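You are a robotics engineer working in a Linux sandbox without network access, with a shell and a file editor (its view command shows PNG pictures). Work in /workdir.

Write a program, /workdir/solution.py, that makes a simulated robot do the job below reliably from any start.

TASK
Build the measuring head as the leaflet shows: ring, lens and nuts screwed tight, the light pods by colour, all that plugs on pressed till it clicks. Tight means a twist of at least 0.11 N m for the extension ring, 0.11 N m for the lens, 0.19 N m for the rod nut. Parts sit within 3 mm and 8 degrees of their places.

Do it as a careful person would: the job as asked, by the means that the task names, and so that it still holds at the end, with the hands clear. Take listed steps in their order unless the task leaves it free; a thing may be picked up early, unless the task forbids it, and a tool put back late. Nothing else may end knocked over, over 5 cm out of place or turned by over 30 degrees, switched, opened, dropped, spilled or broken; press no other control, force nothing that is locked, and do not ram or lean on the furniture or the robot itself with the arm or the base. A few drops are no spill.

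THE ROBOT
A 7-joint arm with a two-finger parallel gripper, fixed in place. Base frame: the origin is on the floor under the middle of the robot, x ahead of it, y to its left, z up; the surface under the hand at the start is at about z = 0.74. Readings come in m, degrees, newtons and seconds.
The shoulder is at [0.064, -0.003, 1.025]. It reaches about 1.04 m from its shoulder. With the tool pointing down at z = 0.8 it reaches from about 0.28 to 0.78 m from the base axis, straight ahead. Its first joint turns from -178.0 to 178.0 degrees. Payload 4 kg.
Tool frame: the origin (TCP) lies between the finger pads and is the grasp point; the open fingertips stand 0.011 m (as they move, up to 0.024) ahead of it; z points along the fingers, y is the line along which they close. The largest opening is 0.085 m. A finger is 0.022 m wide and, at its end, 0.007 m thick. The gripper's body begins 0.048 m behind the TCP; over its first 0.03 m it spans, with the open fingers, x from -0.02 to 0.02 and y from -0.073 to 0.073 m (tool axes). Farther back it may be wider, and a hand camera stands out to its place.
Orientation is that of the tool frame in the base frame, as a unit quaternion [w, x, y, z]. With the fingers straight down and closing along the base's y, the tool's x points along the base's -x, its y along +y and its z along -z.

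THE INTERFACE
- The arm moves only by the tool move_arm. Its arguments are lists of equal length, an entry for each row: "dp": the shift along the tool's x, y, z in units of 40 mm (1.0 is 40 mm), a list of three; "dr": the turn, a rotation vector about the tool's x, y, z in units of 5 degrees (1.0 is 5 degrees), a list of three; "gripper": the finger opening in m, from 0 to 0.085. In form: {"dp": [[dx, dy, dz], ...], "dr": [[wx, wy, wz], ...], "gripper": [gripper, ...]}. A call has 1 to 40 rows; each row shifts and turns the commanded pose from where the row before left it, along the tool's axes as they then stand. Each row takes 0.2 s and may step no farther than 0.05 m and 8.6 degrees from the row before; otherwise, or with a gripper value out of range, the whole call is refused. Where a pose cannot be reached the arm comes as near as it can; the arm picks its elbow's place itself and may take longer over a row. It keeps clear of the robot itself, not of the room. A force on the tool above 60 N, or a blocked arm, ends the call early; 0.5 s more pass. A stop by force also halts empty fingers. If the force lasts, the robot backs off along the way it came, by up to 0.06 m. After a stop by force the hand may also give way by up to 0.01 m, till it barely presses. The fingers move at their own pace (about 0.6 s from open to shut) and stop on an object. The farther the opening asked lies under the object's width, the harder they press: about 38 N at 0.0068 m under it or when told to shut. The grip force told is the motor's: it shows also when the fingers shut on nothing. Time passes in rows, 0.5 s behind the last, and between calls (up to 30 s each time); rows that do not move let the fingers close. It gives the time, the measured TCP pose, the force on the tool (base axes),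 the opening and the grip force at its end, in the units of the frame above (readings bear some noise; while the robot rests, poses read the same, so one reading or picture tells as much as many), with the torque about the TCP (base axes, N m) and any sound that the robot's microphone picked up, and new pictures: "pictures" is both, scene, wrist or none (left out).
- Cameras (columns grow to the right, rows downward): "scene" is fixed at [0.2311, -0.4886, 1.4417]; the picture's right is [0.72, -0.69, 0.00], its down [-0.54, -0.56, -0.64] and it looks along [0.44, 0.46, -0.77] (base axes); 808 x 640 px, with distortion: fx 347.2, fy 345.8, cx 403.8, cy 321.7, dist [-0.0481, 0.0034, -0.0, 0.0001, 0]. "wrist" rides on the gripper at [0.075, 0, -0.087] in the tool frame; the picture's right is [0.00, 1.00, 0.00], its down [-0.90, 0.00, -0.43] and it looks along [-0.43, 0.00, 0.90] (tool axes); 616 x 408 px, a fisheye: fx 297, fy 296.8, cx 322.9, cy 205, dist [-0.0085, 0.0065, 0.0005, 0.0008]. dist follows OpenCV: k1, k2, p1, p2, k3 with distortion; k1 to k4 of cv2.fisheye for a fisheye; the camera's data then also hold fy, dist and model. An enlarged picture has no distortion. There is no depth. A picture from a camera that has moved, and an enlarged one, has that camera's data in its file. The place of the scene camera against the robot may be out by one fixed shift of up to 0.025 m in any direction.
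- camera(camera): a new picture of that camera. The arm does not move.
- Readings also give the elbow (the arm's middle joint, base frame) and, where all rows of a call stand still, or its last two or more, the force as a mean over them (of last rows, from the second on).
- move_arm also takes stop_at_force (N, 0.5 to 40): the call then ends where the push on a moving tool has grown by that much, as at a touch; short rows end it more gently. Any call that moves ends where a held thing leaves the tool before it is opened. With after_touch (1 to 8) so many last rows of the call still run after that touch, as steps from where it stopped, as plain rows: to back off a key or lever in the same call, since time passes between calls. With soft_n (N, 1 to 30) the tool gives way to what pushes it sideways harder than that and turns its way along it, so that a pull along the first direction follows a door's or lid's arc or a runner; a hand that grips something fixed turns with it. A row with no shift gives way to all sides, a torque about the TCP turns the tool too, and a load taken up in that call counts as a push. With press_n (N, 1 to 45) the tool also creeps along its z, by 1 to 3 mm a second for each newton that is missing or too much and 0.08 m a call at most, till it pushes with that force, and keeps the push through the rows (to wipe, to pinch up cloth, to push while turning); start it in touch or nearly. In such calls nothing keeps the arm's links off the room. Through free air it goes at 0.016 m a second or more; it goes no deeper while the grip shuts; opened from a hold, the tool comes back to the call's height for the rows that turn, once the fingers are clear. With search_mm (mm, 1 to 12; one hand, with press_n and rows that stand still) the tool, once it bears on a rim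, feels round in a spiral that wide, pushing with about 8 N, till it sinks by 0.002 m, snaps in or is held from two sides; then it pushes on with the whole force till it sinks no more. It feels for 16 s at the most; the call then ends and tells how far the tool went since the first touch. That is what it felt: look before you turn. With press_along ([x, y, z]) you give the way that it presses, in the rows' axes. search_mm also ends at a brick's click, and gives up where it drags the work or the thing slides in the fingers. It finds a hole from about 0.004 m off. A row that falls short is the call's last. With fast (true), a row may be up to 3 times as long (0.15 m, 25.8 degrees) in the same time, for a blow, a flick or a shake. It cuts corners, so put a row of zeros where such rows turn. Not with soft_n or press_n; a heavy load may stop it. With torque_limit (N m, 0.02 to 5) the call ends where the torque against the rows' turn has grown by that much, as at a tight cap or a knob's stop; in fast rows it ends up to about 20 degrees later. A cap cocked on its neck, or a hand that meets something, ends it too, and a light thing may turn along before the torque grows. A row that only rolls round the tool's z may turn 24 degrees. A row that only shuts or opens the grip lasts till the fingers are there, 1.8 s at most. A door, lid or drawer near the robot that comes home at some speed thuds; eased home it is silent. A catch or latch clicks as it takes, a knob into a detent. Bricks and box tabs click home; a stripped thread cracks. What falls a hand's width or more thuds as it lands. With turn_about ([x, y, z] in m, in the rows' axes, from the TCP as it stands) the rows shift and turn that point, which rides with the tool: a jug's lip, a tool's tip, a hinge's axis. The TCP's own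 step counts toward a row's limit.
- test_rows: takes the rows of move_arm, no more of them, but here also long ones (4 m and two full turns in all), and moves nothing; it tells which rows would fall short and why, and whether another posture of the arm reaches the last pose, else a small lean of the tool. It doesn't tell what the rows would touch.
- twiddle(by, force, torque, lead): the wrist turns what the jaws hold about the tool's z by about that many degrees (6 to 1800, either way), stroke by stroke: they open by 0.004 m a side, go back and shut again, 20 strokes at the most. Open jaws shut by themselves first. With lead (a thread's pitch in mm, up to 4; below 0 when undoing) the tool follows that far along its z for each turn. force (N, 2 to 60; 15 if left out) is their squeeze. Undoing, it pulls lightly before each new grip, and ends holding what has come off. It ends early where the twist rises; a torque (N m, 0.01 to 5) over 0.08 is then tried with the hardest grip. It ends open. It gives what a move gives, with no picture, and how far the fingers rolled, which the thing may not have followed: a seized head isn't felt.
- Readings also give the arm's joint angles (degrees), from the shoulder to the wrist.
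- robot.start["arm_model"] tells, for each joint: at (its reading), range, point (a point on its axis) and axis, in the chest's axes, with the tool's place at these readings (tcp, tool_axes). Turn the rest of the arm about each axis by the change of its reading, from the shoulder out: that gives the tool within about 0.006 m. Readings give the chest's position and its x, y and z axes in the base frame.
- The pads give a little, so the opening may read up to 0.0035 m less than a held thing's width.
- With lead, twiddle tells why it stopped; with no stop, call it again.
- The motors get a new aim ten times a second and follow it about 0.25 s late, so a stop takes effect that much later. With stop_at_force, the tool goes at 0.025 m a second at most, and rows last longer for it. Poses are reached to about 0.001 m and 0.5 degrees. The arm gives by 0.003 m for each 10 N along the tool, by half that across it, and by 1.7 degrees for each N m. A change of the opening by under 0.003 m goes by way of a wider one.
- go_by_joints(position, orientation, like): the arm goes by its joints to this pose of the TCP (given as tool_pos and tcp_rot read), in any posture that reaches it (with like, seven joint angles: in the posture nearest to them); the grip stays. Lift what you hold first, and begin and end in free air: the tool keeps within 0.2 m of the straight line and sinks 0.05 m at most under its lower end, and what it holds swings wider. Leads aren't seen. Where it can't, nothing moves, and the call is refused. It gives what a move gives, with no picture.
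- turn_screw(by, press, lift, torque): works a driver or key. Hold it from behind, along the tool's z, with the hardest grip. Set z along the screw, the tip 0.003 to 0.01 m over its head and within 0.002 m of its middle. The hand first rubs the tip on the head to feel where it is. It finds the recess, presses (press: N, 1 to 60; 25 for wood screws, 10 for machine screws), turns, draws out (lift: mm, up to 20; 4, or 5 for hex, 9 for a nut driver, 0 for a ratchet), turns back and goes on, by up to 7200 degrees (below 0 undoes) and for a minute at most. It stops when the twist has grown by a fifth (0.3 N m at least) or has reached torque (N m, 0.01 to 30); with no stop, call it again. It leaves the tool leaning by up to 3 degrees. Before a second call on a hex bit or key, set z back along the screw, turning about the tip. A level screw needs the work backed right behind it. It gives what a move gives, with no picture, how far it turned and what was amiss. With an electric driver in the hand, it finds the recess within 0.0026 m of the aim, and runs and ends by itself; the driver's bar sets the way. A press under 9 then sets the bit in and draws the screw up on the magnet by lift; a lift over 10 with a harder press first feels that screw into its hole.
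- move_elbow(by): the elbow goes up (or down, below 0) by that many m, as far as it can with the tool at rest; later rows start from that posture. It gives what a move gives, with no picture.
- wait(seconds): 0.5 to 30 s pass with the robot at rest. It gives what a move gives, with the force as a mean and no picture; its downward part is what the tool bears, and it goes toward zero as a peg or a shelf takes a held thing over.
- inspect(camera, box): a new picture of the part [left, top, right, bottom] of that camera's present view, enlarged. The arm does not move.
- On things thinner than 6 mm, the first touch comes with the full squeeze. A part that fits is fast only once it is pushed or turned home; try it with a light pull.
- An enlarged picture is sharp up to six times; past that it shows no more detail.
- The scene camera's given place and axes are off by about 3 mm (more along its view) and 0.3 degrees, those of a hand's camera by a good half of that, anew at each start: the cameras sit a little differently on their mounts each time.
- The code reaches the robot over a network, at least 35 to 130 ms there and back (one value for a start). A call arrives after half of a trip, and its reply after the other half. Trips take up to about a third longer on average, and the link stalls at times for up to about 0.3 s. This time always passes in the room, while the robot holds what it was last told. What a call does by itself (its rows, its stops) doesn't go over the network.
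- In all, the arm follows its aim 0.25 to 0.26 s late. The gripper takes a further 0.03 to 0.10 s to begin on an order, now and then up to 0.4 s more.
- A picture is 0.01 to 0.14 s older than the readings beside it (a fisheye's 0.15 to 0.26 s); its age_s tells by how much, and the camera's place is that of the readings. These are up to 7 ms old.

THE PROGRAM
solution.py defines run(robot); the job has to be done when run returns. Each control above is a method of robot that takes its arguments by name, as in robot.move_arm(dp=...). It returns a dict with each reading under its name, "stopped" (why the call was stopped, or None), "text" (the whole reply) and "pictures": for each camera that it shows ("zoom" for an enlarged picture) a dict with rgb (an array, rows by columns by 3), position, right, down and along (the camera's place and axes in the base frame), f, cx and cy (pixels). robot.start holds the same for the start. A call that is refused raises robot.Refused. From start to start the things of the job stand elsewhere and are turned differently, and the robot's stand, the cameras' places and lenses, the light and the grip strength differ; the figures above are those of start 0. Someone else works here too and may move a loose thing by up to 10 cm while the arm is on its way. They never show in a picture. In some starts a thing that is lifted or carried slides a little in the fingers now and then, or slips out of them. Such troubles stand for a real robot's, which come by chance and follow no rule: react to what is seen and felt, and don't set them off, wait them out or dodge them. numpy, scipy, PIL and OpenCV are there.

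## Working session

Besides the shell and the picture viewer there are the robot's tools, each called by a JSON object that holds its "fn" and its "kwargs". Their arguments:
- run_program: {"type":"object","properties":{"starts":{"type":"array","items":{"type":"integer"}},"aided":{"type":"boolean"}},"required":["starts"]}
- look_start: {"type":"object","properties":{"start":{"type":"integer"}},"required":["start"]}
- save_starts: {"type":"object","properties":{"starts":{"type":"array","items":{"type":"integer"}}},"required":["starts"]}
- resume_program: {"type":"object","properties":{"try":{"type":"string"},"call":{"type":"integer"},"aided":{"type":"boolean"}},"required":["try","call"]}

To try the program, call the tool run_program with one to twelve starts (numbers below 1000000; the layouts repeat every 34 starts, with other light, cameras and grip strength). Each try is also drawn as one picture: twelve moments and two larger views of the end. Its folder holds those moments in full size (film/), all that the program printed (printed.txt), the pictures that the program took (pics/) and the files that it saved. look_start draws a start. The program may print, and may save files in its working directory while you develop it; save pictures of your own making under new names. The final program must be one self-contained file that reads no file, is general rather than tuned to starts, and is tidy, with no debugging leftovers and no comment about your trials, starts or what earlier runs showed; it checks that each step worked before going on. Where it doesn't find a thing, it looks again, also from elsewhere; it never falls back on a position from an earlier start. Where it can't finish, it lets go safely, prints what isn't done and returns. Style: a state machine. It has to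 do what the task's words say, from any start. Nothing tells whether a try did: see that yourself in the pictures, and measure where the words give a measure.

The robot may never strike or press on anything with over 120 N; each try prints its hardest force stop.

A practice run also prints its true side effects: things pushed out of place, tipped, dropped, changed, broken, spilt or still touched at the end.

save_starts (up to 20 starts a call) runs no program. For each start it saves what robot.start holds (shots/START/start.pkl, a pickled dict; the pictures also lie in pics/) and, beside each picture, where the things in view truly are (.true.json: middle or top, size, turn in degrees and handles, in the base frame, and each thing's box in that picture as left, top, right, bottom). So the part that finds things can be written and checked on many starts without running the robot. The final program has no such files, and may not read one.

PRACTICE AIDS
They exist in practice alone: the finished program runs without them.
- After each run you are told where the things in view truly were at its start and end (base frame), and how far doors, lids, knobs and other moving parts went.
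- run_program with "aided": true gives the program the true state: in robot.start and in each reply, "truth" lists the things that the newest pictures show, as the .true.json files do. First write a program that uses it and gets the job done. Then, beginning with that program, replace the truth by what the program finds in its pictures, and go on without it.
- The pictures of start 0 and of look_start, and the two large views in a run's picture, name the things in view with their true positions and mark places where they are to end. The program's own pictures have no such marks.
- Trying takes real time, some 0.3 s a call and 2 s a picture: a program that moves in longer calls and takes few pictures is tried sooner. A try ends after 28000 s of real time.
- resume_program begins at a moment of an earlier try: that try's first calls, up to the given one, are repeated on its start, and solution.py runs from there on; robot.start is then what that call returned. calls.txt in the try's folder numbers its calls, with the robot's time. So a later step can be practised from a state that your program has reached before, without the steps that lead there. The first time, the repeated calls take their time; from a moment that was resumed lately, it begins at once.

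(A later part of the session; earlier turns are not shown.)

```bash
cd /workdir; cat src/d_vision.py src/e_search.py
```

```text
# ---------------------------------------------------------------- pictures and edge fitting

def camera_pose(picture):
    pose = shift(*np.asarray(picture["position"]) * 1000)
    pose[:3, :3] = Rotation.from_matrix(np.stack([picture[k] for k in ("right", "down", "along")], 1)).as_matrix()
    return pose


class View:
    """An undistorted picture of the hand camera, with the camera's pose and what is known to block its sight."""
    COARSE = 3

    def __init__(self, picture, camera, opening, mount_error):
        self.rgb, self.f = picture["rgb"], picture["f"]
        self.middle = np.array([picture["cx"], picture["cy"]])
        self.given = camera
        self.pose = camera @ nudge(mount_error)
        self.tool = camera @ inverse(MOUNT)
        self.tone = np.sqrt(self.rgb.astype(np.float32) + 10)
        self.smooth = cv2.GaussianBlur(self.tone, (0, 0), 1.1)
        self.cover = np.full([size // self.COARSE + 1 for size in self.rgb.shape[:2]], np.inf)
        self.blind(hand_shape(opening)[:13], self.tool, 0.3)
        self.known_slopes, self.maps = {}, None

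    @property
    def eye(self):
        return self.pose[:3, 3]

    def project(self, points, pose=None):
        pose = self.pose if pose is None else pose
        seen = (points - pose[:3, 3]) @ pose[:3, :3]
        return self.middle + self.f * seen[..., :2] / np.maximum(seen[..., 2:], 1.0)

    def rays(self, pixels):
        flat = (np.asarray(pixels, float) - self.middle) / self.f
        return np.concatenate([flat, np.ones(flat.shape[:-1] + (1,))], -1) @ self.pose[:3, :3].T

    def on_level(self, pixels, z):
        """Where the rays of these pixels meet the level z."""
        rays = self.rays(pixels)
        return self.eye + rays * (z - self.eye[2]) / np.minimum(rays[..., 2:], -1e-3)

    def depth(self, points):
        return (points - self.eye) @ self.pose[:3, 2]

    def inside(self, pixels, margin=3):
        return ((pixels >= margin) & (pixels <= np.array(self.rgb.shape[1::-1]) - 1 - margin)).all(-1)

    def cast(self, shape, pose, pixels, grow=0.0):
        """For each pixel the depth at which it meets the shape, and the number of the piece met (else -1)."""
        back = inverse(pose)
        eye, ways = apply(back, self.eye), self.rays(pixels) @ back[:3, :3].T
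        depth, piece = np.full(ways.shape[:-1], np.inf), np.full(ways.shape[:-1], -1)
        for number, solid in enumerate(shape):
            enter, leave = solid.span(eye, ways, -grow - 0.01 * (number + 1))
            nearer = (enter < leave) & (enter > 0) & (enter < depth)
            depth[nearer], piece[nearer] = enter[nearer], number
        return depth, piece

    def window(self, shape, pose, grow=0.0):
        """The corners of the picture's part that the shape takes up."""
        pixels = self.project(apply(pose, bounds(tuple(shape), grow).corners()))
        return pixels.min(0), pixels.max(0)

    def blind(self, shape, pose, grow=0.5):
        """Notes that the shape hides what is behind it."""
        for solid in solids(shape):
            low, high = (np.clip(corner / self.COARSE + k, 0, self.cover.shape[::-1]).astype(int)
                         for corner, k in zip(self.window([solid], pose, grow), (0, 2)))
            if (high > low).all():
                pixels = np.stack(np.meshgrid(*map(np.arange, low, high)), -1) * self.COARSE
                part = self.cover[low[1]:high[1], low[0]:high[0]]
                np.minimum(part, self.cast([solid], pose, pixels, grow)[0], out=part)

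    def shows(self, points):
        """Which points lie in the picture with nothing known in front of them."""
        pixels = self.project(points)
        return self.inside(pixels) & (self.depth(points) < lookup(self.cover, pixels / self.COARSE))

    def open_to(self, pixels, z, admits):
        """Which pixels look freely at admitted points of the level z."""
        points = self.on_level(pixels, z)
        return admits(points) & (self.depth(points) < lookup(self.cover, pixels / self.COARSE))

    def scale(self, point):
        """Pixels per mm at a point."""
        return self.f / max(20.0, self.depth(point))

    def slopes(self, blur):
        """The products of the colour gradients (uu, uv, vv), scaled so that a step gives about its height."""
        blur = 2 ** (round(2 * np.log2(max(blur, 1.0))) / 2)
        if blur not in self.known_slopes:
            smooth = cv2.GaussianBlur(self.tone, (0, 0), blur)
            du, dv = (cv2.Sobel(smooth, cv2.CV_32F, k, 1 - k, scale=np.hypot(blur, 1.2) / 3.2) for k in (1, 0))
            self.known_slopes[blur] = np.stack([(du * du).sum(2), (du * dv).sum(2), (dv * dv).sum(2)], 2)
        return self.known_slopes[blur]


def visible_edges(shape, pose, view, count=40):
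    """Points on the edges that the view shows, and their directions, in the shape's frame."""
    eye = apply(inverse(pose), view.eye)
    points, ways = (np.vstack(found) for found in zip(*(s.edges(eye, count) for s in shape)))
    keep = ~hidden(points, eye, shape) & view.shows(apply(pose, points))
    return points[keep], ways[keep]


def normals(view, points, ways):
    along = view.project(points + 0.1 * ways) - view.project(points)
    return along[..., ::-1] * [1, -1] / (np.linalg.norm(along, axis=-1, keepdims=True) + 1e-9)


def lookup(image, pixels):
    u, v = (np.clip(np.rint(pixels[..., k]), 0, image.shape[1 - k] - 1).astype(int) for k in (0, 1))
    return image[v, u]


def place(poses, points):
    """The points under each of many poses."""
    return points @ poses[:, :3, :3].transpose(0, 2, 1) + poses[:, None, :3, 3]


def edge_scores(view, slopes, poses, points, ways):
    """For each pose, from 0 to 1: how well the picture has edges along those of the shape."""
    world = place(poses, points)
    across = normals(view, world, ways @ poses[:, :3, :3].transpose(0, 2, 1))
    g = lookup(slopes, view.project(world))
    square = g[..., 0] * across[..., 0] ** 2 + 2 * g[..., 1] * across.prod(-1) + g[..., 2] * across[..., 1] ** 2
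    strength = np.sqrt(np.maximum(square, 0))
    straight = square / (g[..., 0] + g[..., 2] + 1e-3)
    return (straight ** 2 * strength / (strength + 1.5)).mean(1)


def steps_within(ranges, pitches):
    """A grid of small moves (three shifts, three turns), as poses."""
    axes = [np.linspace(-r, r, 2 * int(np.ceil(r / p)) + 1) if r else [0.0] for r, p in zip(ranges, pitches)]
    grid = np.stack(np.meshgrid(*axes, indexing="ij"), -1).reshape(-1, 6)
    poses = np.tile(np.eye(4), (len(grid), 1, 1))
    poses[:, :3, 3] = grid[:, :3]
    poses[:, :3, :3] = Rotation.from_rotvec(grid[:, 3:], degrees=True).as_matrix()
    return poses


def align(shape, pose, views, ranges, axes=None, pitch=0.5):
    """The pose within these ranges at which the shape's edges meet those of the pictures best.

    The moves are taken along the axes of the pose `axes` and about its origin."""
    axes = pose if axes is None else axes
    swing = np.degrees(pitch / max(radius_of(shape), 15)) * 1.5
    poses = axes @ steps_within(ranges, [pitch] * 3 + [swing] * 3) @ inverse(axes) @ pose
    total = np.zeros(len(poses))
    for view in views:
        points, ways = visible_edges(shape, pose, view, 20)
        if len(points):
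            slopes = view.slopes(0.5 * pitch * view.scale(pose[:3, 3]))
            total += len(points) * np.concatenate([edge_scores(view, slopes, poses[k:k + 2000], points, ways)
                                                   for k in range(0, len(poses), 2000)])
    return poses[np.argmax(total)]


def nearest_edges(view, pixels, across, reach):
    """How far along each normal the clearest edge lies, and how much it counts."""
    steps = np.arange(-reach - 1, reach + 1.01, 0.5)
    grid = (pixels[:, None] + steps[:, None] * across[:, None]).astype(np.float32)
    profile = cv2.remap(view.smooth, grid[..., 0], grid[..., 1], cv2.INTER_LINEAR, borderMode=cv2.BORDER_REPLICATE)
    strength = np.linalg.norm(profile[:, 2:] - profile[:, :-2], axis=2)
    before, here, after = strength[:, :-2], strength[:, 1:-1], strength[:, 2:]
    merit = np.where((here >= before) & (here >= after), here, 0) * np.exp(-(steps[2:-2] / reach) ** 2)
    rows, best = np.arange(len(pixels)), merit.argmax(1)
    a, b, c = before[rows, best], here[rows, best], after[rows, best]
    offset = steps[2:-2][best] + np.clip(0.25 * (a - c) / np.minimum(a - 2 * b + c, -1e-6), -0.5, 0.5)
    return offset, np.where(merit[rows, best] > 0, np.clip((b - 0.08) / 0.5, 0, 1), 0)


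def fit(shape, pose, views, spread, axes=None, mount_error=None):
    """Refines a pose by the edges in the views. Gives the pose and the share of the edges that were found.

    spread holds how far each of the six moves (along `axes`) is expected to go. With mount_error, that
    array is refined as well, and the views are corrected by it."""
    axes = pose if axes is None else axes
    held = inverse(axes) @ pose
    spread = np.concatenate([spread, [0] * 6 if mount_error is None else [2, 2, 2, 0.3, 0.3, 0.3]]).astype(float)
    free = np.flatnonzero(spread)
    state = np.concatenate([np.zeros(6), np.zeros(6) if mount_error is None else mount_error])

    def seen(state, view, points):
        camera = view.pose if mount_error is None else view.given @ nudge(state[6:])
        return view.project(apply(axes @ nudge(state[:6]) @ held, points), camera)

    share = 0.0
    for reach_mm in (0.9, 0.7, 0.5, 0.4, 0.3, 0.3):
        slopes, offsets, weights, widths = [], [], [], []
        for view in views:
            points, ways = visible_edges(shape, pose, view)
            if not len(points):
                continue
            pixels = seen(state, view, points)
            across = normals(view, apply(pose, points), ways @ pose[:3, :3].T)
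            reach = max(2.0, round(2 * reach_mm * view.scale(pose[:3, 3])) / 2)
            offset, weight = nearest_edges(view, pixels, across, reach)
            slopes.append(np.stack([((seen(state + 1e-3 * np.eye(12)[k], view, points) - pixels) * across).sum(1) / 1e-3
                                    for k in free], 1))
            offsets.append(offset)
            weights.append(weight)
            widths.append(np.full(len(points), 0.4 * reach))
        if not slopes:
            return pose, 0.0
        slope, offset, weight, width = map(np.concatenate, (slopes, offsets, weights, widths))
        prior, step = np.diag(spread[free] ** -2.0), np.zeros(len(free))
        for _ in range(6):
            trust = weight / (1 + ((offset - slope @ step) / width) ** 2) / width ** 2 / 10
            step = np.linalg.solve(slope.T @ (slope * trust[:, None]) + prior,
                                   slope.T @ (trust * offset) - prior @ state[free])
        state[free] += step
        pose = axes @ nudge(state[:6]) @ held
        share = float(np.mean((weight > 0.1) & (np.abs(offset - slope @ step) < 1.5 * width)))
        if mount_error is not None:
            mount_error[:] = state[6:]
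            for view in views:
                view.pose = view.given @ nudge(mount_error)
    return pose, share


# ---------------------------------------------------------------- finding things by their colours

COLOURS = ("table", "grey", "black", "red", "gold", "green", "blue", "purple")
HUES = {"red": (8, 28), "gold": (68, 30), "green": (132, 32), "blue": (-120, 34), "purple": (-55, 28)}
GREY_TINT = np.array([-0.06, -0.095], np.float32)


def ramp(value, low, high):
    return np.clip((value - low) / (high - low), 0, 1)


def tint_and_light(view):
    """The logarithms of red over green and green over blue, and of the brightness."""
    level = cv2.GaussianBlur(view.rgb.astype(np.float32), (0, 0), 0.8) + 8
    return np.log(level[..., :2] / level[..., 1:]), np.log(level.mean(2))


def table_tint(views):
    """The commonest warm tint within the arm's reach."""
    samples = []
    for view in views:
        pixels = np.stack(np.meshgrid(*(np.arange(4, size, 6) for size in view.rgb.shape[1::-1])), -1).reshape(-1, 2)
        points = view.on_level(pixels, TABLE)
        away = np.hypot(*(points - SHOULDER)[:, :2].T)
        samples.append(lookup(tint_and_light(view)[0], pixels)[(away > 380) & (away < 800) & view.shows(points)])
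    samples = np.vstack(samples)
    counts, *edges = np.histogram2d(*samples.T, bins=80, range=[[-0.3, 0.5]] * 2)
    counts = cv2.GaussianBlur(counts, (0, 0), 1.2)
    peaks = np.argwhere((counts == cv2.dilate(counts, np.ones((5, 5)))) & (counts > 0.15 * counts.max()))
    tint = max(edges[0][peaks] + 0.005, key=sum)
    return np.median(samples[np.linalg.norm(samples - tint, axis=1) < 0.03], 0)


def colour_maps(view, table):
    """For each pixel and each of the COLOURS, from 0 to 1: how well it suits."""
    tint, light = tint_and_light(view)
    plain = ramp(np.linalg.norm(tint - table, axis=2), 0.065, 0.035)
    light -= np.percentile(light[plain > 0.5], 60) if plain.mean() > 0.05 else np.median(light)
    tint -= table + GREY_TINT
    depth, hue = np.linalg.norm(tint, axis=2), np.degrees(np.arctan2(tint[..., 1], tint[..., 0]))
    maps = {name: ramp(np.abs(wrap(hue - middle)), half + 6, half - 6) * ramp(depth, 0.14, 0.24) * (1 - plain)
            for name, (middle, half) in HUES.items()}
    maps["gold"] *= ramp(depth, 0.18, 0.28)
    maps["table"] = plain * ramp(light, -1.2, -0.7)
    maps["black"] = ramp(light, -0.4, -0.8) * ramp(depth, 0.65, 0.45)
    maps["grey"] = (1 - plain) * ramp(depth, 0.24, 0.14) * ramp(light, -1.0, -0.6)
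    return np.stack([maps[name] for name in COLOURS], 2).astype(np.float32)


@dataclass
class Sketch:
    """Pixels on a shape and round it, with the colour that each should have or, round it, should not have."""
    pixels: np.ndarray
    colours: np.ndarray
    round_it: np.ndarray
    depths: np.ndarray
    pitch: float


def sketch(shape, pose, view):
    coloured = tuple(solid for solid in shape if solid.colour)
    centre = apply(pose, middle_of(coloured))
    pitch = np.clip(bounds(coloured).length / 22, 1.3, 5.0) * view.scale(centre)
    low, high = view.window(coloured, pose)
    if (high - low).max() > 200 * pitch:
        return None
    pixels = np.stack(np.meshgrid(*(np.arange(a - 3 * pitch, b + 3 * pitch, pitch) for a, b in zip(low, high))), -1)
    depths, piece = view.cast(shape, pose, pixels)
    numbers = np.array([COLOURS.index(solid.colour) + 1 if solid.colour else 0 for solid in shape] + [0], np.uint8)
    colours = numbers[piece]
    beside = np.where(cv2.dilate(colours, np.ones((3, 3))) > 0, cv2.dilate(colours, np.ones((3, 3))),
                      cv2.dilate(colours, np.ones((5, 5))))
    round_it = (piece < 0) & (beside > 1)
    colours = np.where(round_it, beside, colours)
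    keep = colours > 0
    depths = np.where(round_it, view.depth(centre), depths)
    return Sketch(pixels[keep], colours[keep].astype(int) - 1, round_it[keep], depths[keep], pitch)


def colour_scores(view, drawn, moves):
    """For each move of a sketch in the picture, from 0 to 1: how well the colours agree."""
    pixels = drawn.pixels + moves[:, None]
    seen = view.inside(pixels) & (drawn.depths < lookup(view.cover, pixels / view.COARSE))
    u, v = (np.clip(np.rint(pixels[..., k]), 0, view.maps.shape[1 - k] - 1).astype(int) for k in (0, 1))
    agrees = np.abs(drawn.round_it - view.maps[v, u, drawn.colours])
    groups = np.where(drawn.round_it, -1, drawn.colours)
    members = (groups[:, None] == np.unique(groups)).astype(np.float32)
    counts = seen @ members
    shares = ((agrees * seen) @ members + 0.5) / (counts + 1.5)
    weights = np.sqrt(members.sum(0)) * np.where(np.unique(groups) < 0, 1.5, 1.0)
    return np.exp(np.log(shares) @ weights / weights.sum()) * ramp(seen[:, ~drawn.round_it].mean(1), 0.3, 0.7)


def best_by_colour(shape, pose, view, reach):
    """Slides a pose on its level by up to about reach, to where the colours agree best. Gives score and pose."""
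    drawn = sketch(shape, pose, view)
    if drawn is None or drawn.round_it.all():
        return 0.0, pose
    centre = apply(pose, middle_of(tuple(solid for solid in shape if solid.colour)))
    grid = np.stack(np.meshgrid(*[np.arange(-2, 3)] * 2), -1).reshape(-1, 2)
    move, step, score = np.zeros(2), max(reach * view.scale(centre) / 2.5, 0.31 * drawn.pitch), 0.0
    while step > 0.3 * drawn.pitch:
        moves = move + step * grid
        scores = colour_scores(view, drawn, moves)
        move, score, step = moves[scores.argmax()], float(scores.max()), step / 3
        if score < 0.25:
            break
    return score, shift(*view.on_level(view.project(centre) + move, centre[2]) - centre) @ pose


def edge_score(shape, pose, view):
    points, ways = visible_edges(shape, pose, view, 24)
    if len(points) < 10:
        return 0.0
    return float(edge_scores(view, view.slopes(0.3 * view.scale(pose[:3, 3])), pose[None], points, ways)[0])


def spots(view, colour, size, least, admits):
    """The pixels where a colour, smoothed over so many mm, has a peak. admits tells which pixels count."""
    sigma = size * view.scale(view.on_level(np.array(view.rgb.shape[1::-1]) / 2, TABLE)) / 3
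    shrink = int(np.clip(sigma / 2, 3, 12))
    small = cv2.resize(view.maps[..., COLOURS.index(colour)], None, fx=1 / shrink, fy=1 / shrink,
                       interpolation=cv2.INTER_AREA)
    pixels = (np.stack(np.meshgrid(*map(np.arange, small.shape[::-1])), -1) + 0.5) * shrink
    small = cv2.GaussianBlur(small * admits(pixels), (0, 0), sigma / shrink)
    span = 2 * int(1.5 * sigma / shrink) + 1
    small *= small == cv2.dilate(small, np.ones((span, span)))
    found = []
    while small.max() > least and len(found) < 8:
        found.append(pixels[np.unravel_index(small.argmax(), small.shape)])
        small[np.linalg.norm(pixels - found[-1], axis=2) < 2 * sigma] = 0
    return found


def snap(shape, pose, view, reach, swing):
    """Moves a pose on its level onto the edges of a picture."""
    for pitch in (reach / 3, reach / 9):
        axes = shift(*apply(pose, middle_of(shape)))
        pose = align(shape, pose, [view], [reach, reach, 0, 0, 0, swing], axes, max(pitch, 0.4))
        reach, swing = reach / 3, swing / 3
    return pose


def find_slab(slab_shape, view, admits):
    """The poses at which a grey slab may lie on the table."""
    box = bounds(slab_shape)
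    for pixel in spots(view, "grey", box.width, 0.4, lambda pixels: view.open_to(pixels, TABLE, admits)):
        point = [*view.on_level(pixel, TABLE + box.z1)[:2], TABLE]
        trials = [best_by_colour(slab_shape, resting(slab_shape, UPRIGHT, yaw, point), view, 40) for yaw in range(0, 180, 10)]
        score, pose = max(trials, key=lambda trial: trial[0])
        if score > 0.6:
            yield score, pose


def find_plate(views):
    """The best pose for the base plate, with its score."""
    found, middle = [(0.0, None)], shift(*middle_of(PLATE_SLAB))
    for view in views:
        for score, pose in find_slab(PLATE_SLAB, view, lambda points: np.linalg.norm(points - SHOULDER, axis=-1) < 900):
            for yaw in (0, 180):
                trial = snap(PLATE, pose @ middle @ turn(z=yaw) @ inverse(middle), view, 8, 7)
                found.append((score * edge_score(PLATE_FITTINGS[:4], trial, view), trial))
    return max(found, key=lambda trial: trial[0])


def find_rack(views, admits):
    """The best pose for the tubes' rack, with its score."""
    found = [(0.0, None)]
    for view in views:
        for score, pose in find_slab(RACK_SLAB, view, admits):
            pose = snap(RACK_SLAB, snap(RACK_SLAB, pose, view, 12, 7), view, 3, 2)
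            found.append((score * edge_score(RACK_SLAB, pose, view), pose))
    return max(found, key=lambda trial: trial[0])


def find_leaflet(views, plate):
    """The pose behind the plate at which the leaflet's outline parts the table from what is not table."""
    def outline(grow):
        half = LEAFLET.length / 2 + grow
        return apply(LEAFLET_LEAN, [[x, -grow, 0] for x in np.linspace(-200, 200, 24)]
                     + [[x, y, 0] for x in (-half, half) for y in np.linspace(10, 130, 12)])

    pose = plate @ shift(y=190)
    for ranges, pitch in (([160, 90, 0, 0, 0, 16], 10.0), ([12, 12, 0, 0, 0, 3], 3.0)):
        poses = pose @ steps_within(ranges, [pitch] * 5 + [pitch / 4])
        gain, count = np.zeros(len(poses)), 40
        for view in views:
            table = cv2.blur(view.maps[..., COLOURS.index("table")], (5, 5))
            inner, outer = (view.project(place(poses, outline(grow))) for grow in (-pitch, pitch))
            seen = view.inside(inner) & view.inside(outer)
            gain += (seen * (lookup(table, outer) - lookup(table, inner))).sum(1)
            count += seen.sum(1)
        pose, score = poses[np.argmax(gain / count)], np.max(gain / count)
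    return score, pose


def judged(kind, pose, view):
    """The thing with a score that tells how well the view's colours and edges bear it out."""
    shape = PARTS[kind].shape
    return Thing(kind, pose, best_by_colour(shape, pose, view, 2)[0] * edge_score(shape, pose, view))


def guesses(kind, point, view, rests):
    """For each way of resting, the best pose of a part that rests near a point."""
    shape = PARTS[kind].shape
    size = radius_of(shape)
    for rest, period in rests:
        stride = 10 if size > 30 else 15
        trials = [best_by_colour(shape, resting(shape, rest, yaw, point), view, 0.8 * size + 4)
                  for yaw in np.arange(0, period or 1, stride)]
        score, pose = max(trials, key=lambda trial: trial[0])
        if score > 0.5:
            thing = judged(kind, snap(shape, pose, view, 2.5 + size / 20, 0.7 * stride if period else 0), view)
            yield thing if rest is UPRIGHT else replace(thing, score=0.92 * thing.score)


def attitudes(part, pitch):
    """Turns, about so many degrees apart, that cover the ways in which a part may come to lie."""
    for lean in np.arange(0, 181 if part.period < 360 else 60, pitch):
        for way in np.linspace(0, 360, int(360 * np.sin(np.radians(lean)) / pitch) + 1, endpoint=False):
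            yield from (turn(z=way) @ turn(y=lean) @ turn(z=spin) for spin in np.arange(0, part.period or 1, pitch))


def triangulated(shape, pose, views, reach):
    """Shifts a pose to where its colours agree best with views from several sides. Gives score and pose."""
    scores, poses = zip(*(best_by_colour(shape, pose, view, reach) for view in views))
    ways = [apply(slid, middle_of(shape)) - view.eye for slid, view in zip(poses, views)]
    across = [(score ** 2 + 0.01) * (np.eye(3) - np.outer(way, way) / (way @ way)) for score, way in zip(scores, ways)]
    point = np.linalg.solve(sum(across), sum(flat @ view.eye for flat, view in zip(across, views)))
    return np.mean(scores), shift(*point - apply(pose, middle_of(shape))) @ pose


def tumbled(part, point, views):
    """The pose of a part that lies anyhow near a point, and the share of its edges that the views show."""
    shape, middle, spin = part.shape, shift(*middle_of(part.shape)), bool(part.period)

    def best(centres, reach, count=1):
        trials = [triangulated(shape, centre @ inverse(middle), views, reach) for centre in centres]
        return [pose @ middle for _, pose in sorted(trials, key=lambda trial: -trial[0])[:count]]

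    point = best([shift(*point) @ attitude for attitude in attitudes(part, 45)], 30)[0][:3, 3]
    found = []
    for centre in best([shift(*point) @ attitude for attitude in attitudes(part, 18)], 5, 10):
        for swing in (9, 4):
            centre = best(centre @ steps_within([0, 0, 0, swing, swing, swing * spin], [swing] * 6), 2)[0]
        pose = centre @ inverse(middle)
        for ranges in ([2, 2, 2, 0, 0, 0], [0, 0, 0, 8, 8, 8 * spin], [1, 1, 1, 0, 0, 0]):
            pose = align(shape, pose, views, ranges, pose @ middle, max(0.5, radius_of(shape) / 50))
        found.append(fit(shape, pose, views, [1, 1, 1, 3, 3, 3 * spin], pose @ middle))
    return max(found, key=lambda trial: trial[1])


def overlap(thing, other):
    """Whether two things would take up the same room."""
    for one, two in ((thing, other), (other, thing)):
        inner = middle_of(one.part.shape) + 0.6 * (bounds(one.part.shape).corners() - middle_of(one.part.shape))
        points = apply(inverse(two.pose) @ one.pose, np.vstack([inner, inner.mean(0)]))
        if min(solid.distance(points).min() for solid in solids(two.part.shape)) < 0.5:
            return True
    return False
```

```bash
cd /workdir; cat src/f_arm.py src/g_bench.py
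```

```text
# ---------------------------------------------------------------- moving the arm

class Stopped(Exception):
    """A move that was meant to be free ended early."""


def between(start, end, share):
    pose = start @ turn(*share * rotation_vector(inverse(start) @ end))
    pose[:3, 3] = start[:3, 3] + share * (end[:3, 3] - start[:3, 3])
    return pose


def apart(one, other):
    """The distance and the angle between two poses."""
    change = inverse(one) @ other
    return np.linalg.norm(change[:3, 3]), np.linalg.norm(rotation_vector(change))


def curve(*stations):
    """Poses, each a row's step from the last, through stations given in polar form."""
    poses = []
    for start, end in zip(stations, stations[1:]):
        change = np.subtract(end, start)
        length = np.linalg.norm([np.radians(change[0]) * max(start[1], end[1]), *change[1:3]])
        count = int(np.ceil(max(length / 40, (abs(change[0] + change[3]) + np.linalg.norm(change[4:])) / 8)))
        poses += [within_reach(from_polar(*(start + change * (k + 1) / count))) for k in range(count)]
    return poses


class Arm:
    """Moves to poses in the base frame, and takes pictures of given places."""

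    def __init__(self, robot):
        self.robot = robot
        self.lens = robot.start["pictures"].get("wrist") or robot.camera(camera="wrist")["pictures"]["wrist"]
        self.mount_error = np.zeros(6)
        self.camera_offsets = []
        self.grip = 1000 * min(robot.start["width"], 0.085)
        self.clicked = False
        self.note(robot.start)

    def note(self, reply):
        """Takes in a reply. Tells why the call was stopped, or None."""
        w, x, y, z = reply["tcp_rot"]
        self.pose = shift(*np.asarray(reply["tool_pos"]) * 1000)
        self.pose[:3, :3] = Rotation.from_quat([x, y, z, w]).as_matrix()
        self.width, self.squeeze, self.joints = 1000 * reply["width"], reply["gripper_force"], reply["joint angles"]
        self.clicked |= any(sound in str(reply.get("heard")) for sound in ("snap", "click"))
        return reply["stopped"]

    @property
    def station(self):
        """The pose in polar form, with the roll counted the way that the wrist has turned."""
        station = polar(self.pose)
        station[3] = self.joints[6] + wrap(station[3] - self.joints[6])
        return station

    def move(self, *waypoints, step=45.0, rest=0, **options):
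        """Goes through the waypoints on straight lines. Tells why it was stopped, or None."""
        poses = [self.pose]
        for goal in waypoints:
            start = poses[-1]
            count = int(np.ceil(max(*np.divide(apart(start, goal), (step, 8.4)), 1e-9)))
            poses += [between(start, goal, (k + 1) / count) for k in range(count)]
        moves = [inverse(a) @ b for a, b in zip(poses, poses[1:])] + [np.eye(4)] * rest
        for first in range(0, len(moves), 40):
            rows = moves[first:first + 40]
            stopped = self.note(self.robot.move_arm(
                dp=[np.round(row[:3, 3] / 40, 7).tolist() for row in rows],
                dr=[np.round(rotation_vector(row) / 5, 7).tolist() for row in rows],
                gripper=[float(self.grip) / 1000] * len(rows), **options))
            if stopped:
                return stopped
        return None

    def go(self, *waypoints, **options):
        """A move that has to run to its end."""
        stopped = self.move(*waypoints, **options)
        if stopped:
            raise Stopped(stopped)

    def settle(self, goal, within, degrees=1.0):
        """Corrects what the readings show to be left of the way to a pose in free air."""
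        for _ in range(6):
            left, angle = apart(self.pose, goal)
            if gap(self.pose, goal) < within and left < within + 0.7 and angle < degrees:
                break
            self.go(between(self.pose, goal, 0.7 if left < 3 else 0.9), rest=1)

    def lower(self, goal, rest=0):
        """Goes down slowly, and no farther than to a light touch."""
        self.go(goal, step=20, rest=rest, stop_at_force=6)

    def press(self, force, rows=5, **options):
        """Pushes straight down with this force."""
        return self.move(rest=rows, press_n=float(force), press_along=(-self.pose[2, :3]).tolist(), **options)

        self.grip = float(np.clip(opening, 0, WIDEST))
        self.move(rest=1)

    def twiddle(self, by, torque, lead):
        stopped = self.note(self.robot.twiddle(by=by, force=15, torque=torque, lead=lead))
        self.grip = min(self.width, WIDEST) if self.squeeze < 3 else 0.0
        return stopped

    def unfold(self):
        """Rises clear of the bench and brings the elbow up."""
        angle, away, z = polar(self.pose)[:3]
        self.go(within_reach(shift(z=max(0.0, 1110 - z)) @ self.pose))
        for away, roll in ((420, 90), (300, 90), (300, 0), (420, -90)):
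            if self.joints[1] > -10 and abs(self.joints[2]) < 75:
                break
            goal = from_polar(angle, away, 1110, roll)
            x, y, z, w = Rotation.from_matrix(goal[:3, :3]).as_quat().tolist()
            try:
                self.note(self.robot.go_by_joints(position=(goal[:3, 3] / 1000).tolist(), orientation=[w, x, y, z],
                                                  like=[float(angle), 10, 0, 85, 0, 85, roll]))
            except self.robot.Refused:
                self.go(*curve(self.station, polar(goal)))

    def look(self, point, size):
        """An enlarged picture that takes in about this many mm round a point."""
        seen = apply(inverse(self.pose @ MOUNT), point)
        aside = np.hypot(*seen[:2]) + 1e-9
        angle = np.arctan2(aside, seen[2])
        bent = angle * np.polyval([*self.lens["dist"][::-1], 1.0], angle ** 2)
        middle = np.array([self.lens["cx"], self.lens["cy"]]) + self.lens["f"] * bent * seen[:2] / aside
        half = max(45.0, self.lens["f"] * np.arctan2(size / 2, np.linalg.norm(seen)))
        limit = np.array(self.lens["rgb"].shape[1::-1])
        middle = np.clip(middle, 10, limit - 10)
        box = [*np.maximum(middle - half, 0), *np.minimum(middle + half, limit)]
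        picture = self.robot.inspect(camera="wrist", box=[int(v) for v in box])["pictures"]["zoom"]
        camera = camera_pose(picture)
        self.camera_offsets.append((camera @ inverse(MOUNT) - self.pose)[:3, 3])
        return View(picture, shift(*-np.median(self.camera_offsets, 0)) @ camera, self.width, self.mount_error)


# ---------------------------------------------------------------- what is known of the bench

def over(top, pose, points):
    """How far the points lie outside the outline of a flat top; below 0 inside."""
    return replace(top, z0=-np.inf, z1=np.inf).distance(apply(inverse(pose), points))


class Bench:
    """Where the fixtures and the parts are."""
    SEARCH_ORDER = ("bridge", "camera", "lens", "filter", "driver", "nut", "ring", "laser", "red pod", "green pod",
                    "blue pod", "tube", "white pod")

    def __init__(self, plate, tint):
        self.plate, self.tint = plate, tint
        self.leaflet = self.rack = self.held = None
        self.loose, self.mounted, self.last_seen = [], [], {}
        self.refuted = []  # points at which a close look has shown nothing

    def fixtures(self):
        known = [(PLATE, self.plate), (RACK, self.rack), *((t.part.shape, t.pose) for t in self.mounted)]
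        if self.leaflet is not None:
            known.append(((LEAFLET,), self.leaflet @ LEAFLET_LEAN))
        return [(shape, pose) for shape, pose in known if pose is not None]

    def supports(self):
        """The flat tops that parts can rest on, from the highest down, each with its pose."""
        tops = [(t.part.body, t.pose) for t in self.mounted if t.kind == "bridge"]
        tops += [(PLATE_SLAB[0], self.plate), (RACK_SLAB[0], self.rack), (BENCH, self.plate)]
        return [(top, pose) for top, pose in tops if pose is not None]

    def admits(self, points):
        return over(BENCH, self.plate, points) < -12

    def missing(self):
        """The kinds of which not all parts are accounted for."""
        kinds = [t.kind for t in self.loose + self.mounted + [self.held] if t]
        return [kind for kind, part in PARTS.items() if kinds.count(kind) < part.count]

    def prepare(self, view):
        view.maps = colour_maps(view, self.tint)
        for shape, pose in self.fixtures():
            view.blind(shape, pose, 6.0 if LEAFLET in shape else 1.0)
        if self.held:
            view.blind(self.held.part.shape, self.held.pose, 2.0)
        return view

    def footholds(self, kind, view):
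        """The points on the supports near which the view has the colour of this kind."""
        part = PARTS[kind]
        supports = self.supports()[-1 if part.key == "grey" or kind == "bridge" else 0:]

        def admits(pixels):
            return np.any([view.open_to(pixels, pose[2, 3] + top.z1 + 3, lambda points: over(top, pose, points) < margin)
                           for top, pose in supports for margin in [-12 if top is BENCH else 3]], 0)

        for pixel in spots(view, part.key, bounds(part.shape).width, 0.1, admits):
            for top, pose in supports:
                level = pose[2, 3] + top.z1
                point = np.array([*view.on_level(pixel, level + min(middle_of(part.shape)[2], 20))[:2], level])
                if over(top, pose, point) < 8:
                    yield point
                if over(top, pose, point) < -8:
                    break

    def racked_tubes(self, view):
        shape = PARTS["tube"].shape
        for x in RACK_PINS if self.rack is not None else ():
            pose = self.rack @ shift(x, 0, RACK_SLAB[0].z1)
            if view.shows(apply(pose, [[0, 0, 25.0], [0, 0, 70.0]])).all():
                pose = snap(shape, pose, view, 7, 0)
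                yield Thing("tube", pose, edge_score(shape, pose, view))

    def search(self, views):
        """Looks for the missing parts in these views: first for plain upright ones, then for all."""
        for least, count in ((0.42, 1), (0.25, 4)):
            for kind in self.SEARCH_ORDER:
                if kind == "tube" and kind in self.missing():
                    self.adopt([thing for view in views for thing in self.racked_tubes(view)], 0.42, views)
                if kind in self.missing():
                    self.adopt([thing for view in views for point in self.footholds(kind, view)
                                for thing in guesses(kind, point, view, rests_of(PARTS[kind])[:count])], least, views)

    def lead(self, kind, view):
        """The point where the view has most of this kind's colour that nothing known accounts for, or None."""
        part = PARTS[kind]
        known = self.fixtures() + [(thing.part.shape, thing.pose) for thing in self.loose]

        def admits(pixels):
            alike = [view.cast([solid for solid in shape if solid.colour in (part.key, "")], pose, pixels, 2.0)[1]
                     for shape, pose in known]
            past_hand = lookup(view.cover, pixels / view.COARSE) > 160
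            return (np.max(alike, 0) < 0) & past_hand & self.admits(view.on_level(pixels, TABLE))

        for pixel in spots(view, part.key, bounds(part.shape).width, 0.15, admits):
            depth = min(lookup(view.cover, pixel / view.COARSE), view.depth(view.on_level(pixel, TABLE)))
            point = view.eye + view.rays(pixel) * (depth - 12)
            if not self.is_refuted(point):
                return point
        return None

    def is_refuted(self, point):
        return any(np.linalg.norm(point - other) < 20 for other in self.refuted)

    def has_room(self, thing):
        """Whether a thing can be there: on the bench, and neither in another one nor on a fitting or a seat's ring."""
        foot = np.array([*thing.middle[:2], lowest(thing.part.shape, thing.pose)])
        fittings = [(solid, self.plate) for solid in PLATE_TABS + PLATE_FITTINGS]
        fittings += [(Disc(8, 9, 16, "", x, y), t.pose) for t in self.mounted if t.kind == "bridge" for x, y in POD_PINS]
        return (self.admits(foot) and not any(overlap(thing, other) for other in self.loose + self.mounted)
                and all(solid.distance(apply(inverse(pose), foot + [0, 0, 2])) > 2 for solid, pose in fittings))

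    def adopt(self, things, least, views):
        """Takes the best of these things. Spare ones are kept till a nearer look tells which are true."""
        for thing in sorted(things, key=lambda thing: -thing.score):
            wanted = thing.kind in self.missing() and not self.is_refuted(thing.middle)
            if thing.score > (least if wanted else max(least, 0.45)) and self.has_room(thing):
                self.loose.append(thing)
                for view in views:
                    view.blind(thing.part.shape, thing.pose, 2.5)

    def forget(self, thing):
        self.loose.remove(thing)
        self.last_seen[thing.kind] = thing.middle

    def refresh(self, view):
        """Checks the loose parts that a view shows, and looks for those that are missing."""
        self.prepare(view)
        for thing in sorted(self.loose, key=lambda thing: view.depth(thing.middle)):
            shape = thing.part.shape
            if view.shows(apply(thing.pose, skin_of(shape))).mean() > 0.9 and view.scale(thing.middle) > 1:
                pose = snap(shape, thing.pose, view, 4.5, 5 if thing.has_yaw else 0)
                thing.score = max(judged(thing.kind, pose, view).score, edge_score(shape, pose, view) - 0.15)
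                if thing.score < 0.22:
                    self.forget(thing)
                    continue
                thing.pose = pose
            view.blind(shape, thing.pose, 2.0)
        self.search([view])
```

```bash
cd /workdir; cat src/h_plan.py
```

```text
# ---------------------------------------------------------------- planning grasps and ways

GAP = 4.5  # between each open pad and the part
TILTS = (0, 10, 15, 20, 25, 30, 37, 45, 53, 60)
OFF_CENTRE = (0, 4, 7, 10, 14, 18)  # how far a part in a tight place may sit from the pads' middle


@lru_cache(maxsize=1)
def leaflet_skin():
    """Points round the leaflet, with a margin, and under its side edges, where its stand is."""
    sheet = apply(LEAFLET_LEAN, bounds((LEAFLET,), 7.0).skin(11))
    sides = sheet[np.abs(sheet[:, 0]) > LEAFLET.length / 2]
    return np.vstack([sheet] + [sides - [0, 0, drop] for drop in range(15, 260, 15)])


class Room:
    """What the hand and its load have to keep clear of."""

    def __init__(self, bench, without=()):
        self.plate = bench.plate
        known = [(shape, pose) for shape, pose in bench.fixtures() if LEAFLET not in shape]
        known += [(t.part.shape, t.pose) for t in bench.loose if t not in without]
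        known += [((replace(t.part.body, z0=-70),), t.pose) for t in bench.mounted if t.kind == "bridge"]
        points = np.vstack([apply(bench.leaflet, leaflet_skin())] + [apply(pose, skin_of(shape)) for shape, pose in known])
        self.points = points[points[:, 2] > TABLE + 1.5]

    def clearance(self, shape, pose, most):
        """The distance of a shape from all things and from the wall, up to the most that matters."""
        box = apply(pose, bounds(shape).corners())
        points = self.points[((self.points > box.min(0) - most) & (self.points < box.max(0) + most)).all(1)]
        points = apply(inverse(pose), points)
        wall = WALL - apply(inverse(self.plate) @ pose, corners_of(shape))[:, 1].max()
        return min([most, wall] + [solid.distance(points).min() for solid in solids(shape) if len(points)])

    def is_free(self, tool, carried, margin):
        """Whether the shapes that go with the tool are well above the table and clear of all things."""
        return all(lowest(shape, tool @ held) > TABLE + 56 + margin and self.clearance(shape, tool @ held, margin) >= margin
                   for shape, held in carried)

    def way_up(self, tool, carried, least=0):
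        """Poses from the tool's straight up to where it is free to travel."""
        poses = [tool]
        for lift in range(10, 400, 10):
            if lift > least and self.is_free(poses[-1], carried, 22):
                break
            poses.append(within_reach(shift(z=lift) @ tool))
        return poses

    def route(self, start, goal, carried, extra=0.0):
        """The lowest free way from a station to a pose, both in free air."""
        end = polar(goal)
        for z in [*np.arange(max(start[2], end[2]) + extra, 1110, 30), max(start[2], 1110)]:
            for most in (1000, 620, 500, 400):
                stations = [np.array([at[0], min(at[1], away), z, *at[3:]])
                            for at, away in ((start, 1000), (start, most), (end, most), (end, 1000))]
                if all(self.is_free(pose, carried, 16) for pose in curve(*stations)):
                    return curve(start, *stations, end)
        return curve(start, *stations, end)

    def hand_cost(self, tool, opening, lift):
        """How awkward a pose is for the hand, which comes down to it from this high. Infinite if it cannot."""
        shape = hand_shape(round(opening))
        if (not reachable(tool) or not reachable(shift(z=lift) @ tool) or lowest(shape[4:], tool) < TABLE + 6
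                or self.clearance(shape, tool, 2) < 1.8):
            return np.inf
        return abs(polar(tool)[3]) / 60 - self.clearance(shape, shift(z=6) @ tool, 9)

    def free_spots(self, shape, near, lane=()):
        """Roomy points on the table, some near the robot and some farther out, to set a part down on."""
        grid = apply(self.plate, [[x, y, 0] for x in range(-520, 521, 20) for y in range(-200, 301, 20)])
        away = np.hypot(*(grid - SHOULDER)[:, :2].T)
        space = cKDTree(np.vstack([self.points, *lane])[:, :2]).query(grid[:, :2])[0] - radius_of(shape)
        fine = (away > 340) & (away < 640) & (space > 20) & (over(BENCH, self.plate, grid) < -radius_of(shape) - 45)
        merit = np.minimum(space, 65) - 0.04 * np.linalg.norm(grid - near, axis=1) - 0.1 * np.abs(away - 480)
        found = []
        for point in grid[fine][np.argsort(-merit[fine])]:
            alike = [other for other in found if (radius(other) > 540) == (radius(point) > 540)]
            if len(alike) < 3 and all(np.linalg.norm(point - other) > 60 for other in alike):
                found.append(point)
        return found


@dataclass
class Grasp:
    """How a thing is taken, and what for: to mount it, or to stand or lay it on the table."""
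    thing: Thing
    tool: np.ndarray
    held: np.ndarray  # the part's pose in the tool frame
    width: float
    purpose: str
    lane: tuple = ()  # points to keep away from when it is set down
    tries: int = 0  # how often it has been set onto its seat in this grasp

    @property
    def opening(self):
        return min(self.width + 2 * GAP, WIDEST)


@dataclass
class Drag:
    """How the bridge is drawn nearer, with the shut fingers in its middle hole."""
    thing: Thing
    tool: np.ndarray
    way: np.ndarray
    opening: float = 0.0


@lru_cache(maxsize=2000)
def pad_places(kind, axes, floors):
    """The part's width between the pads and, for each way off centre, its pose in the tool frame with most of the
    pads on it.

    axes is the part's rotation in the tool frame. floors holds pairs of an upward direction (tool x and z) and
    the height above the part's lowest point that the fingertips keep; the present one comes first."""
    body = PARTS[kind].body
    local = np.eye(4)
    local[:3, :3] = Rotation.from_matrix(np.reshape(axes, (3, 3))).as_matrix()
    local = local @ shift(z=-(body.z0 + body.z1) / 2)
    corners = apply(local, body.corners())
    width = np.ptp(corners[:, 1])
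    across = np.cross([0, 1, 0], local[:3, 2])
    half = 3.0 if isinstance(body, Disc) else np.ptp(corners @ across) / 2
    face = np.array([a * across + b * (body.z1 - body.z0) * local[:3, 2]
                     for a in np.linspace(-half, half, int(half / 2) + 4) for b in np.linspace(-0.48, 0.48, 12)])[:, ::2]
    tips = np.stack(np.meshgrid(np.arange(-30, 30.1), np.arange(-30, 30, 0.5)), -1).reshape(-1, 2)
    for up, floor in floors:
        foot = (apply(local, corners_of(PARTS[kind].shape))[:, ::2] @ up).min()
        tips = tips[tips @ up - 11 * abs(up[0]) >= foot + floor - 0.01]
    offsets = face - tips[:, None]
    covered = ramp(np.abs(offsets[..., 0]), 11, 9) * ramp(np.abs(offsets[..., 1] + 18.5), 18.5, 17.5)
    share = covered.mean(1)
    if width > WIDEST - 2 * GAP or share.max(initial=0) < 0.01:
        return width, {}
    level = np.array([floors[0][0][1], -floors[0][0][0]])
    centre = covered @ face / (covered.sum(1, keepdims=True) + 1e-9)
    merit = np.log(share + 1e-9) - 0.02 * np.abs(centre @ level) - 0.004 * np.abs(centre - tips)[:, 0] - 0.001 * tips[:, 1]
    best, places = merit.argmax(), {}
    for off in (side * size for size in OFF_CENTRE for side in (-1, 1)):
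        fits = (np.abs((tips - tips[best]) @ level - off) < 0.6) & (share > 0.55 * share[best])
        if fits.any():
            x, z = tips[fits][merit[fits].argmax()]
            places[off] = shift(-x, 0, fingertip(width) - z) @ local
    return width, places


def closing_yaws(thing, plate):
    """The tool's yaws at which the pads close on the sides of a thing."""
    axes = thing.pose[:3, :3].T
    if thing.part.period:
        ways = [np.cross(axis, [0, 0, 1]) for axis in axes[:2] if abs(axis[2]) < np.abs(axes[:2, 2]).min() + 0.05]
    elif abs(axes[2, 2]) < 0.997:
        ways = axes[2:]
    else:
        return yaw_of(plate) + np.arange(0, 360, 15)
    return [np.degrees(np.arctan2(way[1], way[0])) + side for way in ways for side in (0, 180)]


def squared(thing, closing):
    """The pose that a thing takes between pads that close along this direction."""
    middle = shift(*middle_of(thing.part.shape))
    centre = thing.pose @ middle
    if not thing.part.period:
        centre = centre @ turn(z=np.degrees(np.arctan2(-closing @ centre[:3, 0], closing @ centre[:3, 1])))
    way = closing @ centre[:3, :3]
    return centre @ turn(*np.degrees(np.cross(np.round(way) * [1, 1, 0], way))) @ inverse(middle)


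def grasps(thing, purpose, yaws, tilt, off):
    """The grasps at these yaws, so tilted and so far off centre, that can serve the purpose."""
    part = thing.part
    for yaw in yaws:
        turned = turn(z=yaw) @ DOWN @ turn(y=tilt)
        pose = squared(thing, turned[:3, 1])
        axes = turned[:3, :3].T @ pose[:3, :3]
        up, floor = axes[::2, 2], 2.5 if thing.lying else part.floor
        if purpose == "lay":
            up, floor = np.array([up[1], -up[0]]) * np.sign(up[0] + 1e-9), 2.5
        if -up[1] > np.cos(np.radians(tilt_allowed(part, purpose) + 1)):
            floors = tuple((tuple(np.round(u, 3)), f) for u, f in ((turned[2, :3:2], min(part.floor, 2.5)), (up, floor)))
            width, places = pad_places(thing.kind, tuple(np.round(axes, 3).flat), floors)
            yield from (Grasp(thing, pose @ inverse(places[k]), places[k], width, purpose) for k in {off, -off} & set(places))


def tilt_allowed(part, purpose):
    return {"slide": 26, "plug": 3, "screw": 1}[part.joint] if purpose == "mount" else 60


def goals_for(part, purpose, seat, spots):
    """The poses in which a part may be put down, in groups by preference."""
    if purpose == "mount":
        return [[seat @ turn(z=yaw) for yaw in range(0, 360, part.period or 15)]]
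    if purpose == "stand":
        return [[standing(*spot, yaw) for yaw in range(0, 360, 20)] for spot in spots]
    return [[resting(part.shape, ON_END @ turn(z=spin), azimuth(spot) + side, spot)
             for side in (-90, 90) for spin in range(0, 360, 90)] for spot in spots]


def best_goal(room, grasp, goals):
    """The goal at which the hand has most room, or None."""
    part = grasp.thing.part
    lift = part.entry + 40 if grasp.purpose == "mount" else 90
    for group in goals:
        tools = [(goal @ inverse(grasp.held), goal) for goal in group]
        costs = [(room.hand_cost(tool, grasp.opening, lift), goal) for tool, goal in tools
                 if tilt_of(tool) < tilt_allowed(part, grasp.purpose) + 2 and abs(tool[2, 1]) < 0.2]
        for cost, goal in sorted(costs, key=lambda pair: pair[0]):
            if np.isfinite(cost) and (grasp.purpose != "lay" or best_grasp(room, Thing(grasp.thing.kind, goal), "stand")):
                return goal
    return None


def best_grasp(room, thing, purpose, goals=None):
    """The plainest grasp that has room, both where the thing is and at one of the goals. Else None."""
    yaws = closing_yaws(thing, room.plate)
    plainest = 45 if thing.lying == (purpose != "lay") and lean_of(thing.pose) > 45 else 0
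    heavy = thing.kind == "bridge" and not plainest
    styles = [(size, off) for size in TILTS for off in OFF_CENTRE
              if not (heavy and size > 25) and not (off and (heavy or purpose == "mount"))]
    placeable = {}
    for size, off in sorted(styles, key=lambda style: abs(style[0] - plainest) + 2.2 * style[1]):
        options = [(room.hand_cost(grasp.tool, grasp.opening, 90), grasp)
                   for tilt in {size, -size} for grasp in grasps(thing, purpose, yaws, tilt, off)]
        for cost, grasp in sorted(options, key=lambda pair: pair[0]):
            key = np.round(grasp.held, 2).tobytes()
            if np.isfinite(cost) and key not in placeable:
                placeable[key] = goals is None or best_goal(room, grasp, goals) is not None
            if np.isfinite(cost) and placeable[key]:
                return grasp
    return None


def plan_aside(bench, things, lane=()):
    """A grasp that brings the first possible of these things to a free spot: upright, or else a step nearer to that."""
    for thing in things:
        room = Room(bench, [thing])
        spots = room.free_spots(thing.part.shape, thing.middle, lane)
        for purpose in ("stand", "lay") if lean_of(thing.pose) > 45 else ("stand",):
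            grasp = best_grasp(room, thing, purpose, goals_for(thing.part, purpose, None, spots))
            if grasp:
                return replace(grasp, lane=lane)
    return None


def neighbours(bench, shape, pose, within, but=()):
    """The loose things near a shape, the nearest first."""
    def distance(thing):
        return bounds(shape).distance(apply(inverse(pose) @ thing.pose, skin_of(thing.part.shape))).min()
    return sorted((thing for thing in bench.loose if thing not in but and distance(thing) < within), key=distance)


def plan_drag(bench, bridge):
    """Draws the bridge to where it can be taken, along the best lane; first clears that lane."""
    shape, fixed, lanes = bridge.part.shape, Room(bench, bench.loose), []
    least = fixed.clearance(shape, bridge.pose, 10) - 0.5
    for angle in azimuth(bridge.middle) + np.arange(-60, 61, 15):
        poses = [bridge.pose]
        while len(poses) < 24:
            poses.append(shift(*-15 * heading(angle)) @ poses[-1])
            if fixed.clearance(shape, poses[-1], 10) < least or not bench.admits(apply(poses[-1], corners_of(shape))).all():
                break
            if len(poses) > 3 and best_grasp(fixed, Thing("bridge", poses[-3]), "mount"):
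                blockers = [t for t in bench.loose if any(t in neighbours(bench, shape, p, 10, [bridge]) for p in poses[1:])]
                lanes.append((len(blockers) + len(poses) / 20, angle, poses, blockers))
                break
    for _, angle, poses, blockers in sorted(lanes, key=lambda lane: lane[0]):
        way = (poses[-1] - poses[0])[:3, 3] - 9 * heading(angle)
        if blockers:
            task = plan_aside(bench, blockers, tuple(apply(pose, skin_of(shape)) for pose in poses))
        else:
            room, low = Room(bench, [bridge]), shift(*bridge.pose[:3, 3] - 3 * heading(angle) + [0, 0, 2.5])
            tools = [low @ turn(z=angle) @ DOWN @ turn(y=tilt) @ shift(11, 0, -fingertip(0)) for tilt in TILTS[:-1]]
            task = next((Drag(bridge, tool, way) for tool in tools
                         if all(np.isfinite(room.hand_cost(shift(*k * way) @ tool, 0, 70)) for k in (0, 0.5, 1))), None)
        if task:
            return task
    return None


def next_task(bench, kind, seat):
    """What to take hold of next to get a part of this kind onto its seat. None if nothing helps."""
    part = PARTS[kind]
    things = sorted((thing for thing in bench.loose if thing.kind == kind), key=lambda thing: gap(thing.pose, seat))
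    strays = [t for t in bench.loose if t not in things[:1] and over(PLATE_SLAB[0], bench.plate, t.middle) < 0]
    task = plan_aside(bench, strays) if things else None
    for thing in things:
        task = task or best_grasp(Room(bench, [thing]), thing, "mount", goals_for(part, "mount", seat, ()))
    if task or not things:
        return task
    if not best_grasp(Room(bench, things[:1]), Thing(kind, seat), "mount"):
        return plan_aside(bench, neighbours(bench, part.shape, seat, 120))
    task = plan_aside(bench, things)
    if not task and kind == "bridge" and not best_grasp(Room(bench, bench.loose), things[0], "mount"):
        task = plan_drag(bench, things[0])
    return task or plan_aside(bench, neighbours(bench, part.shape, things[0].pose, 120, things[:1]))
```

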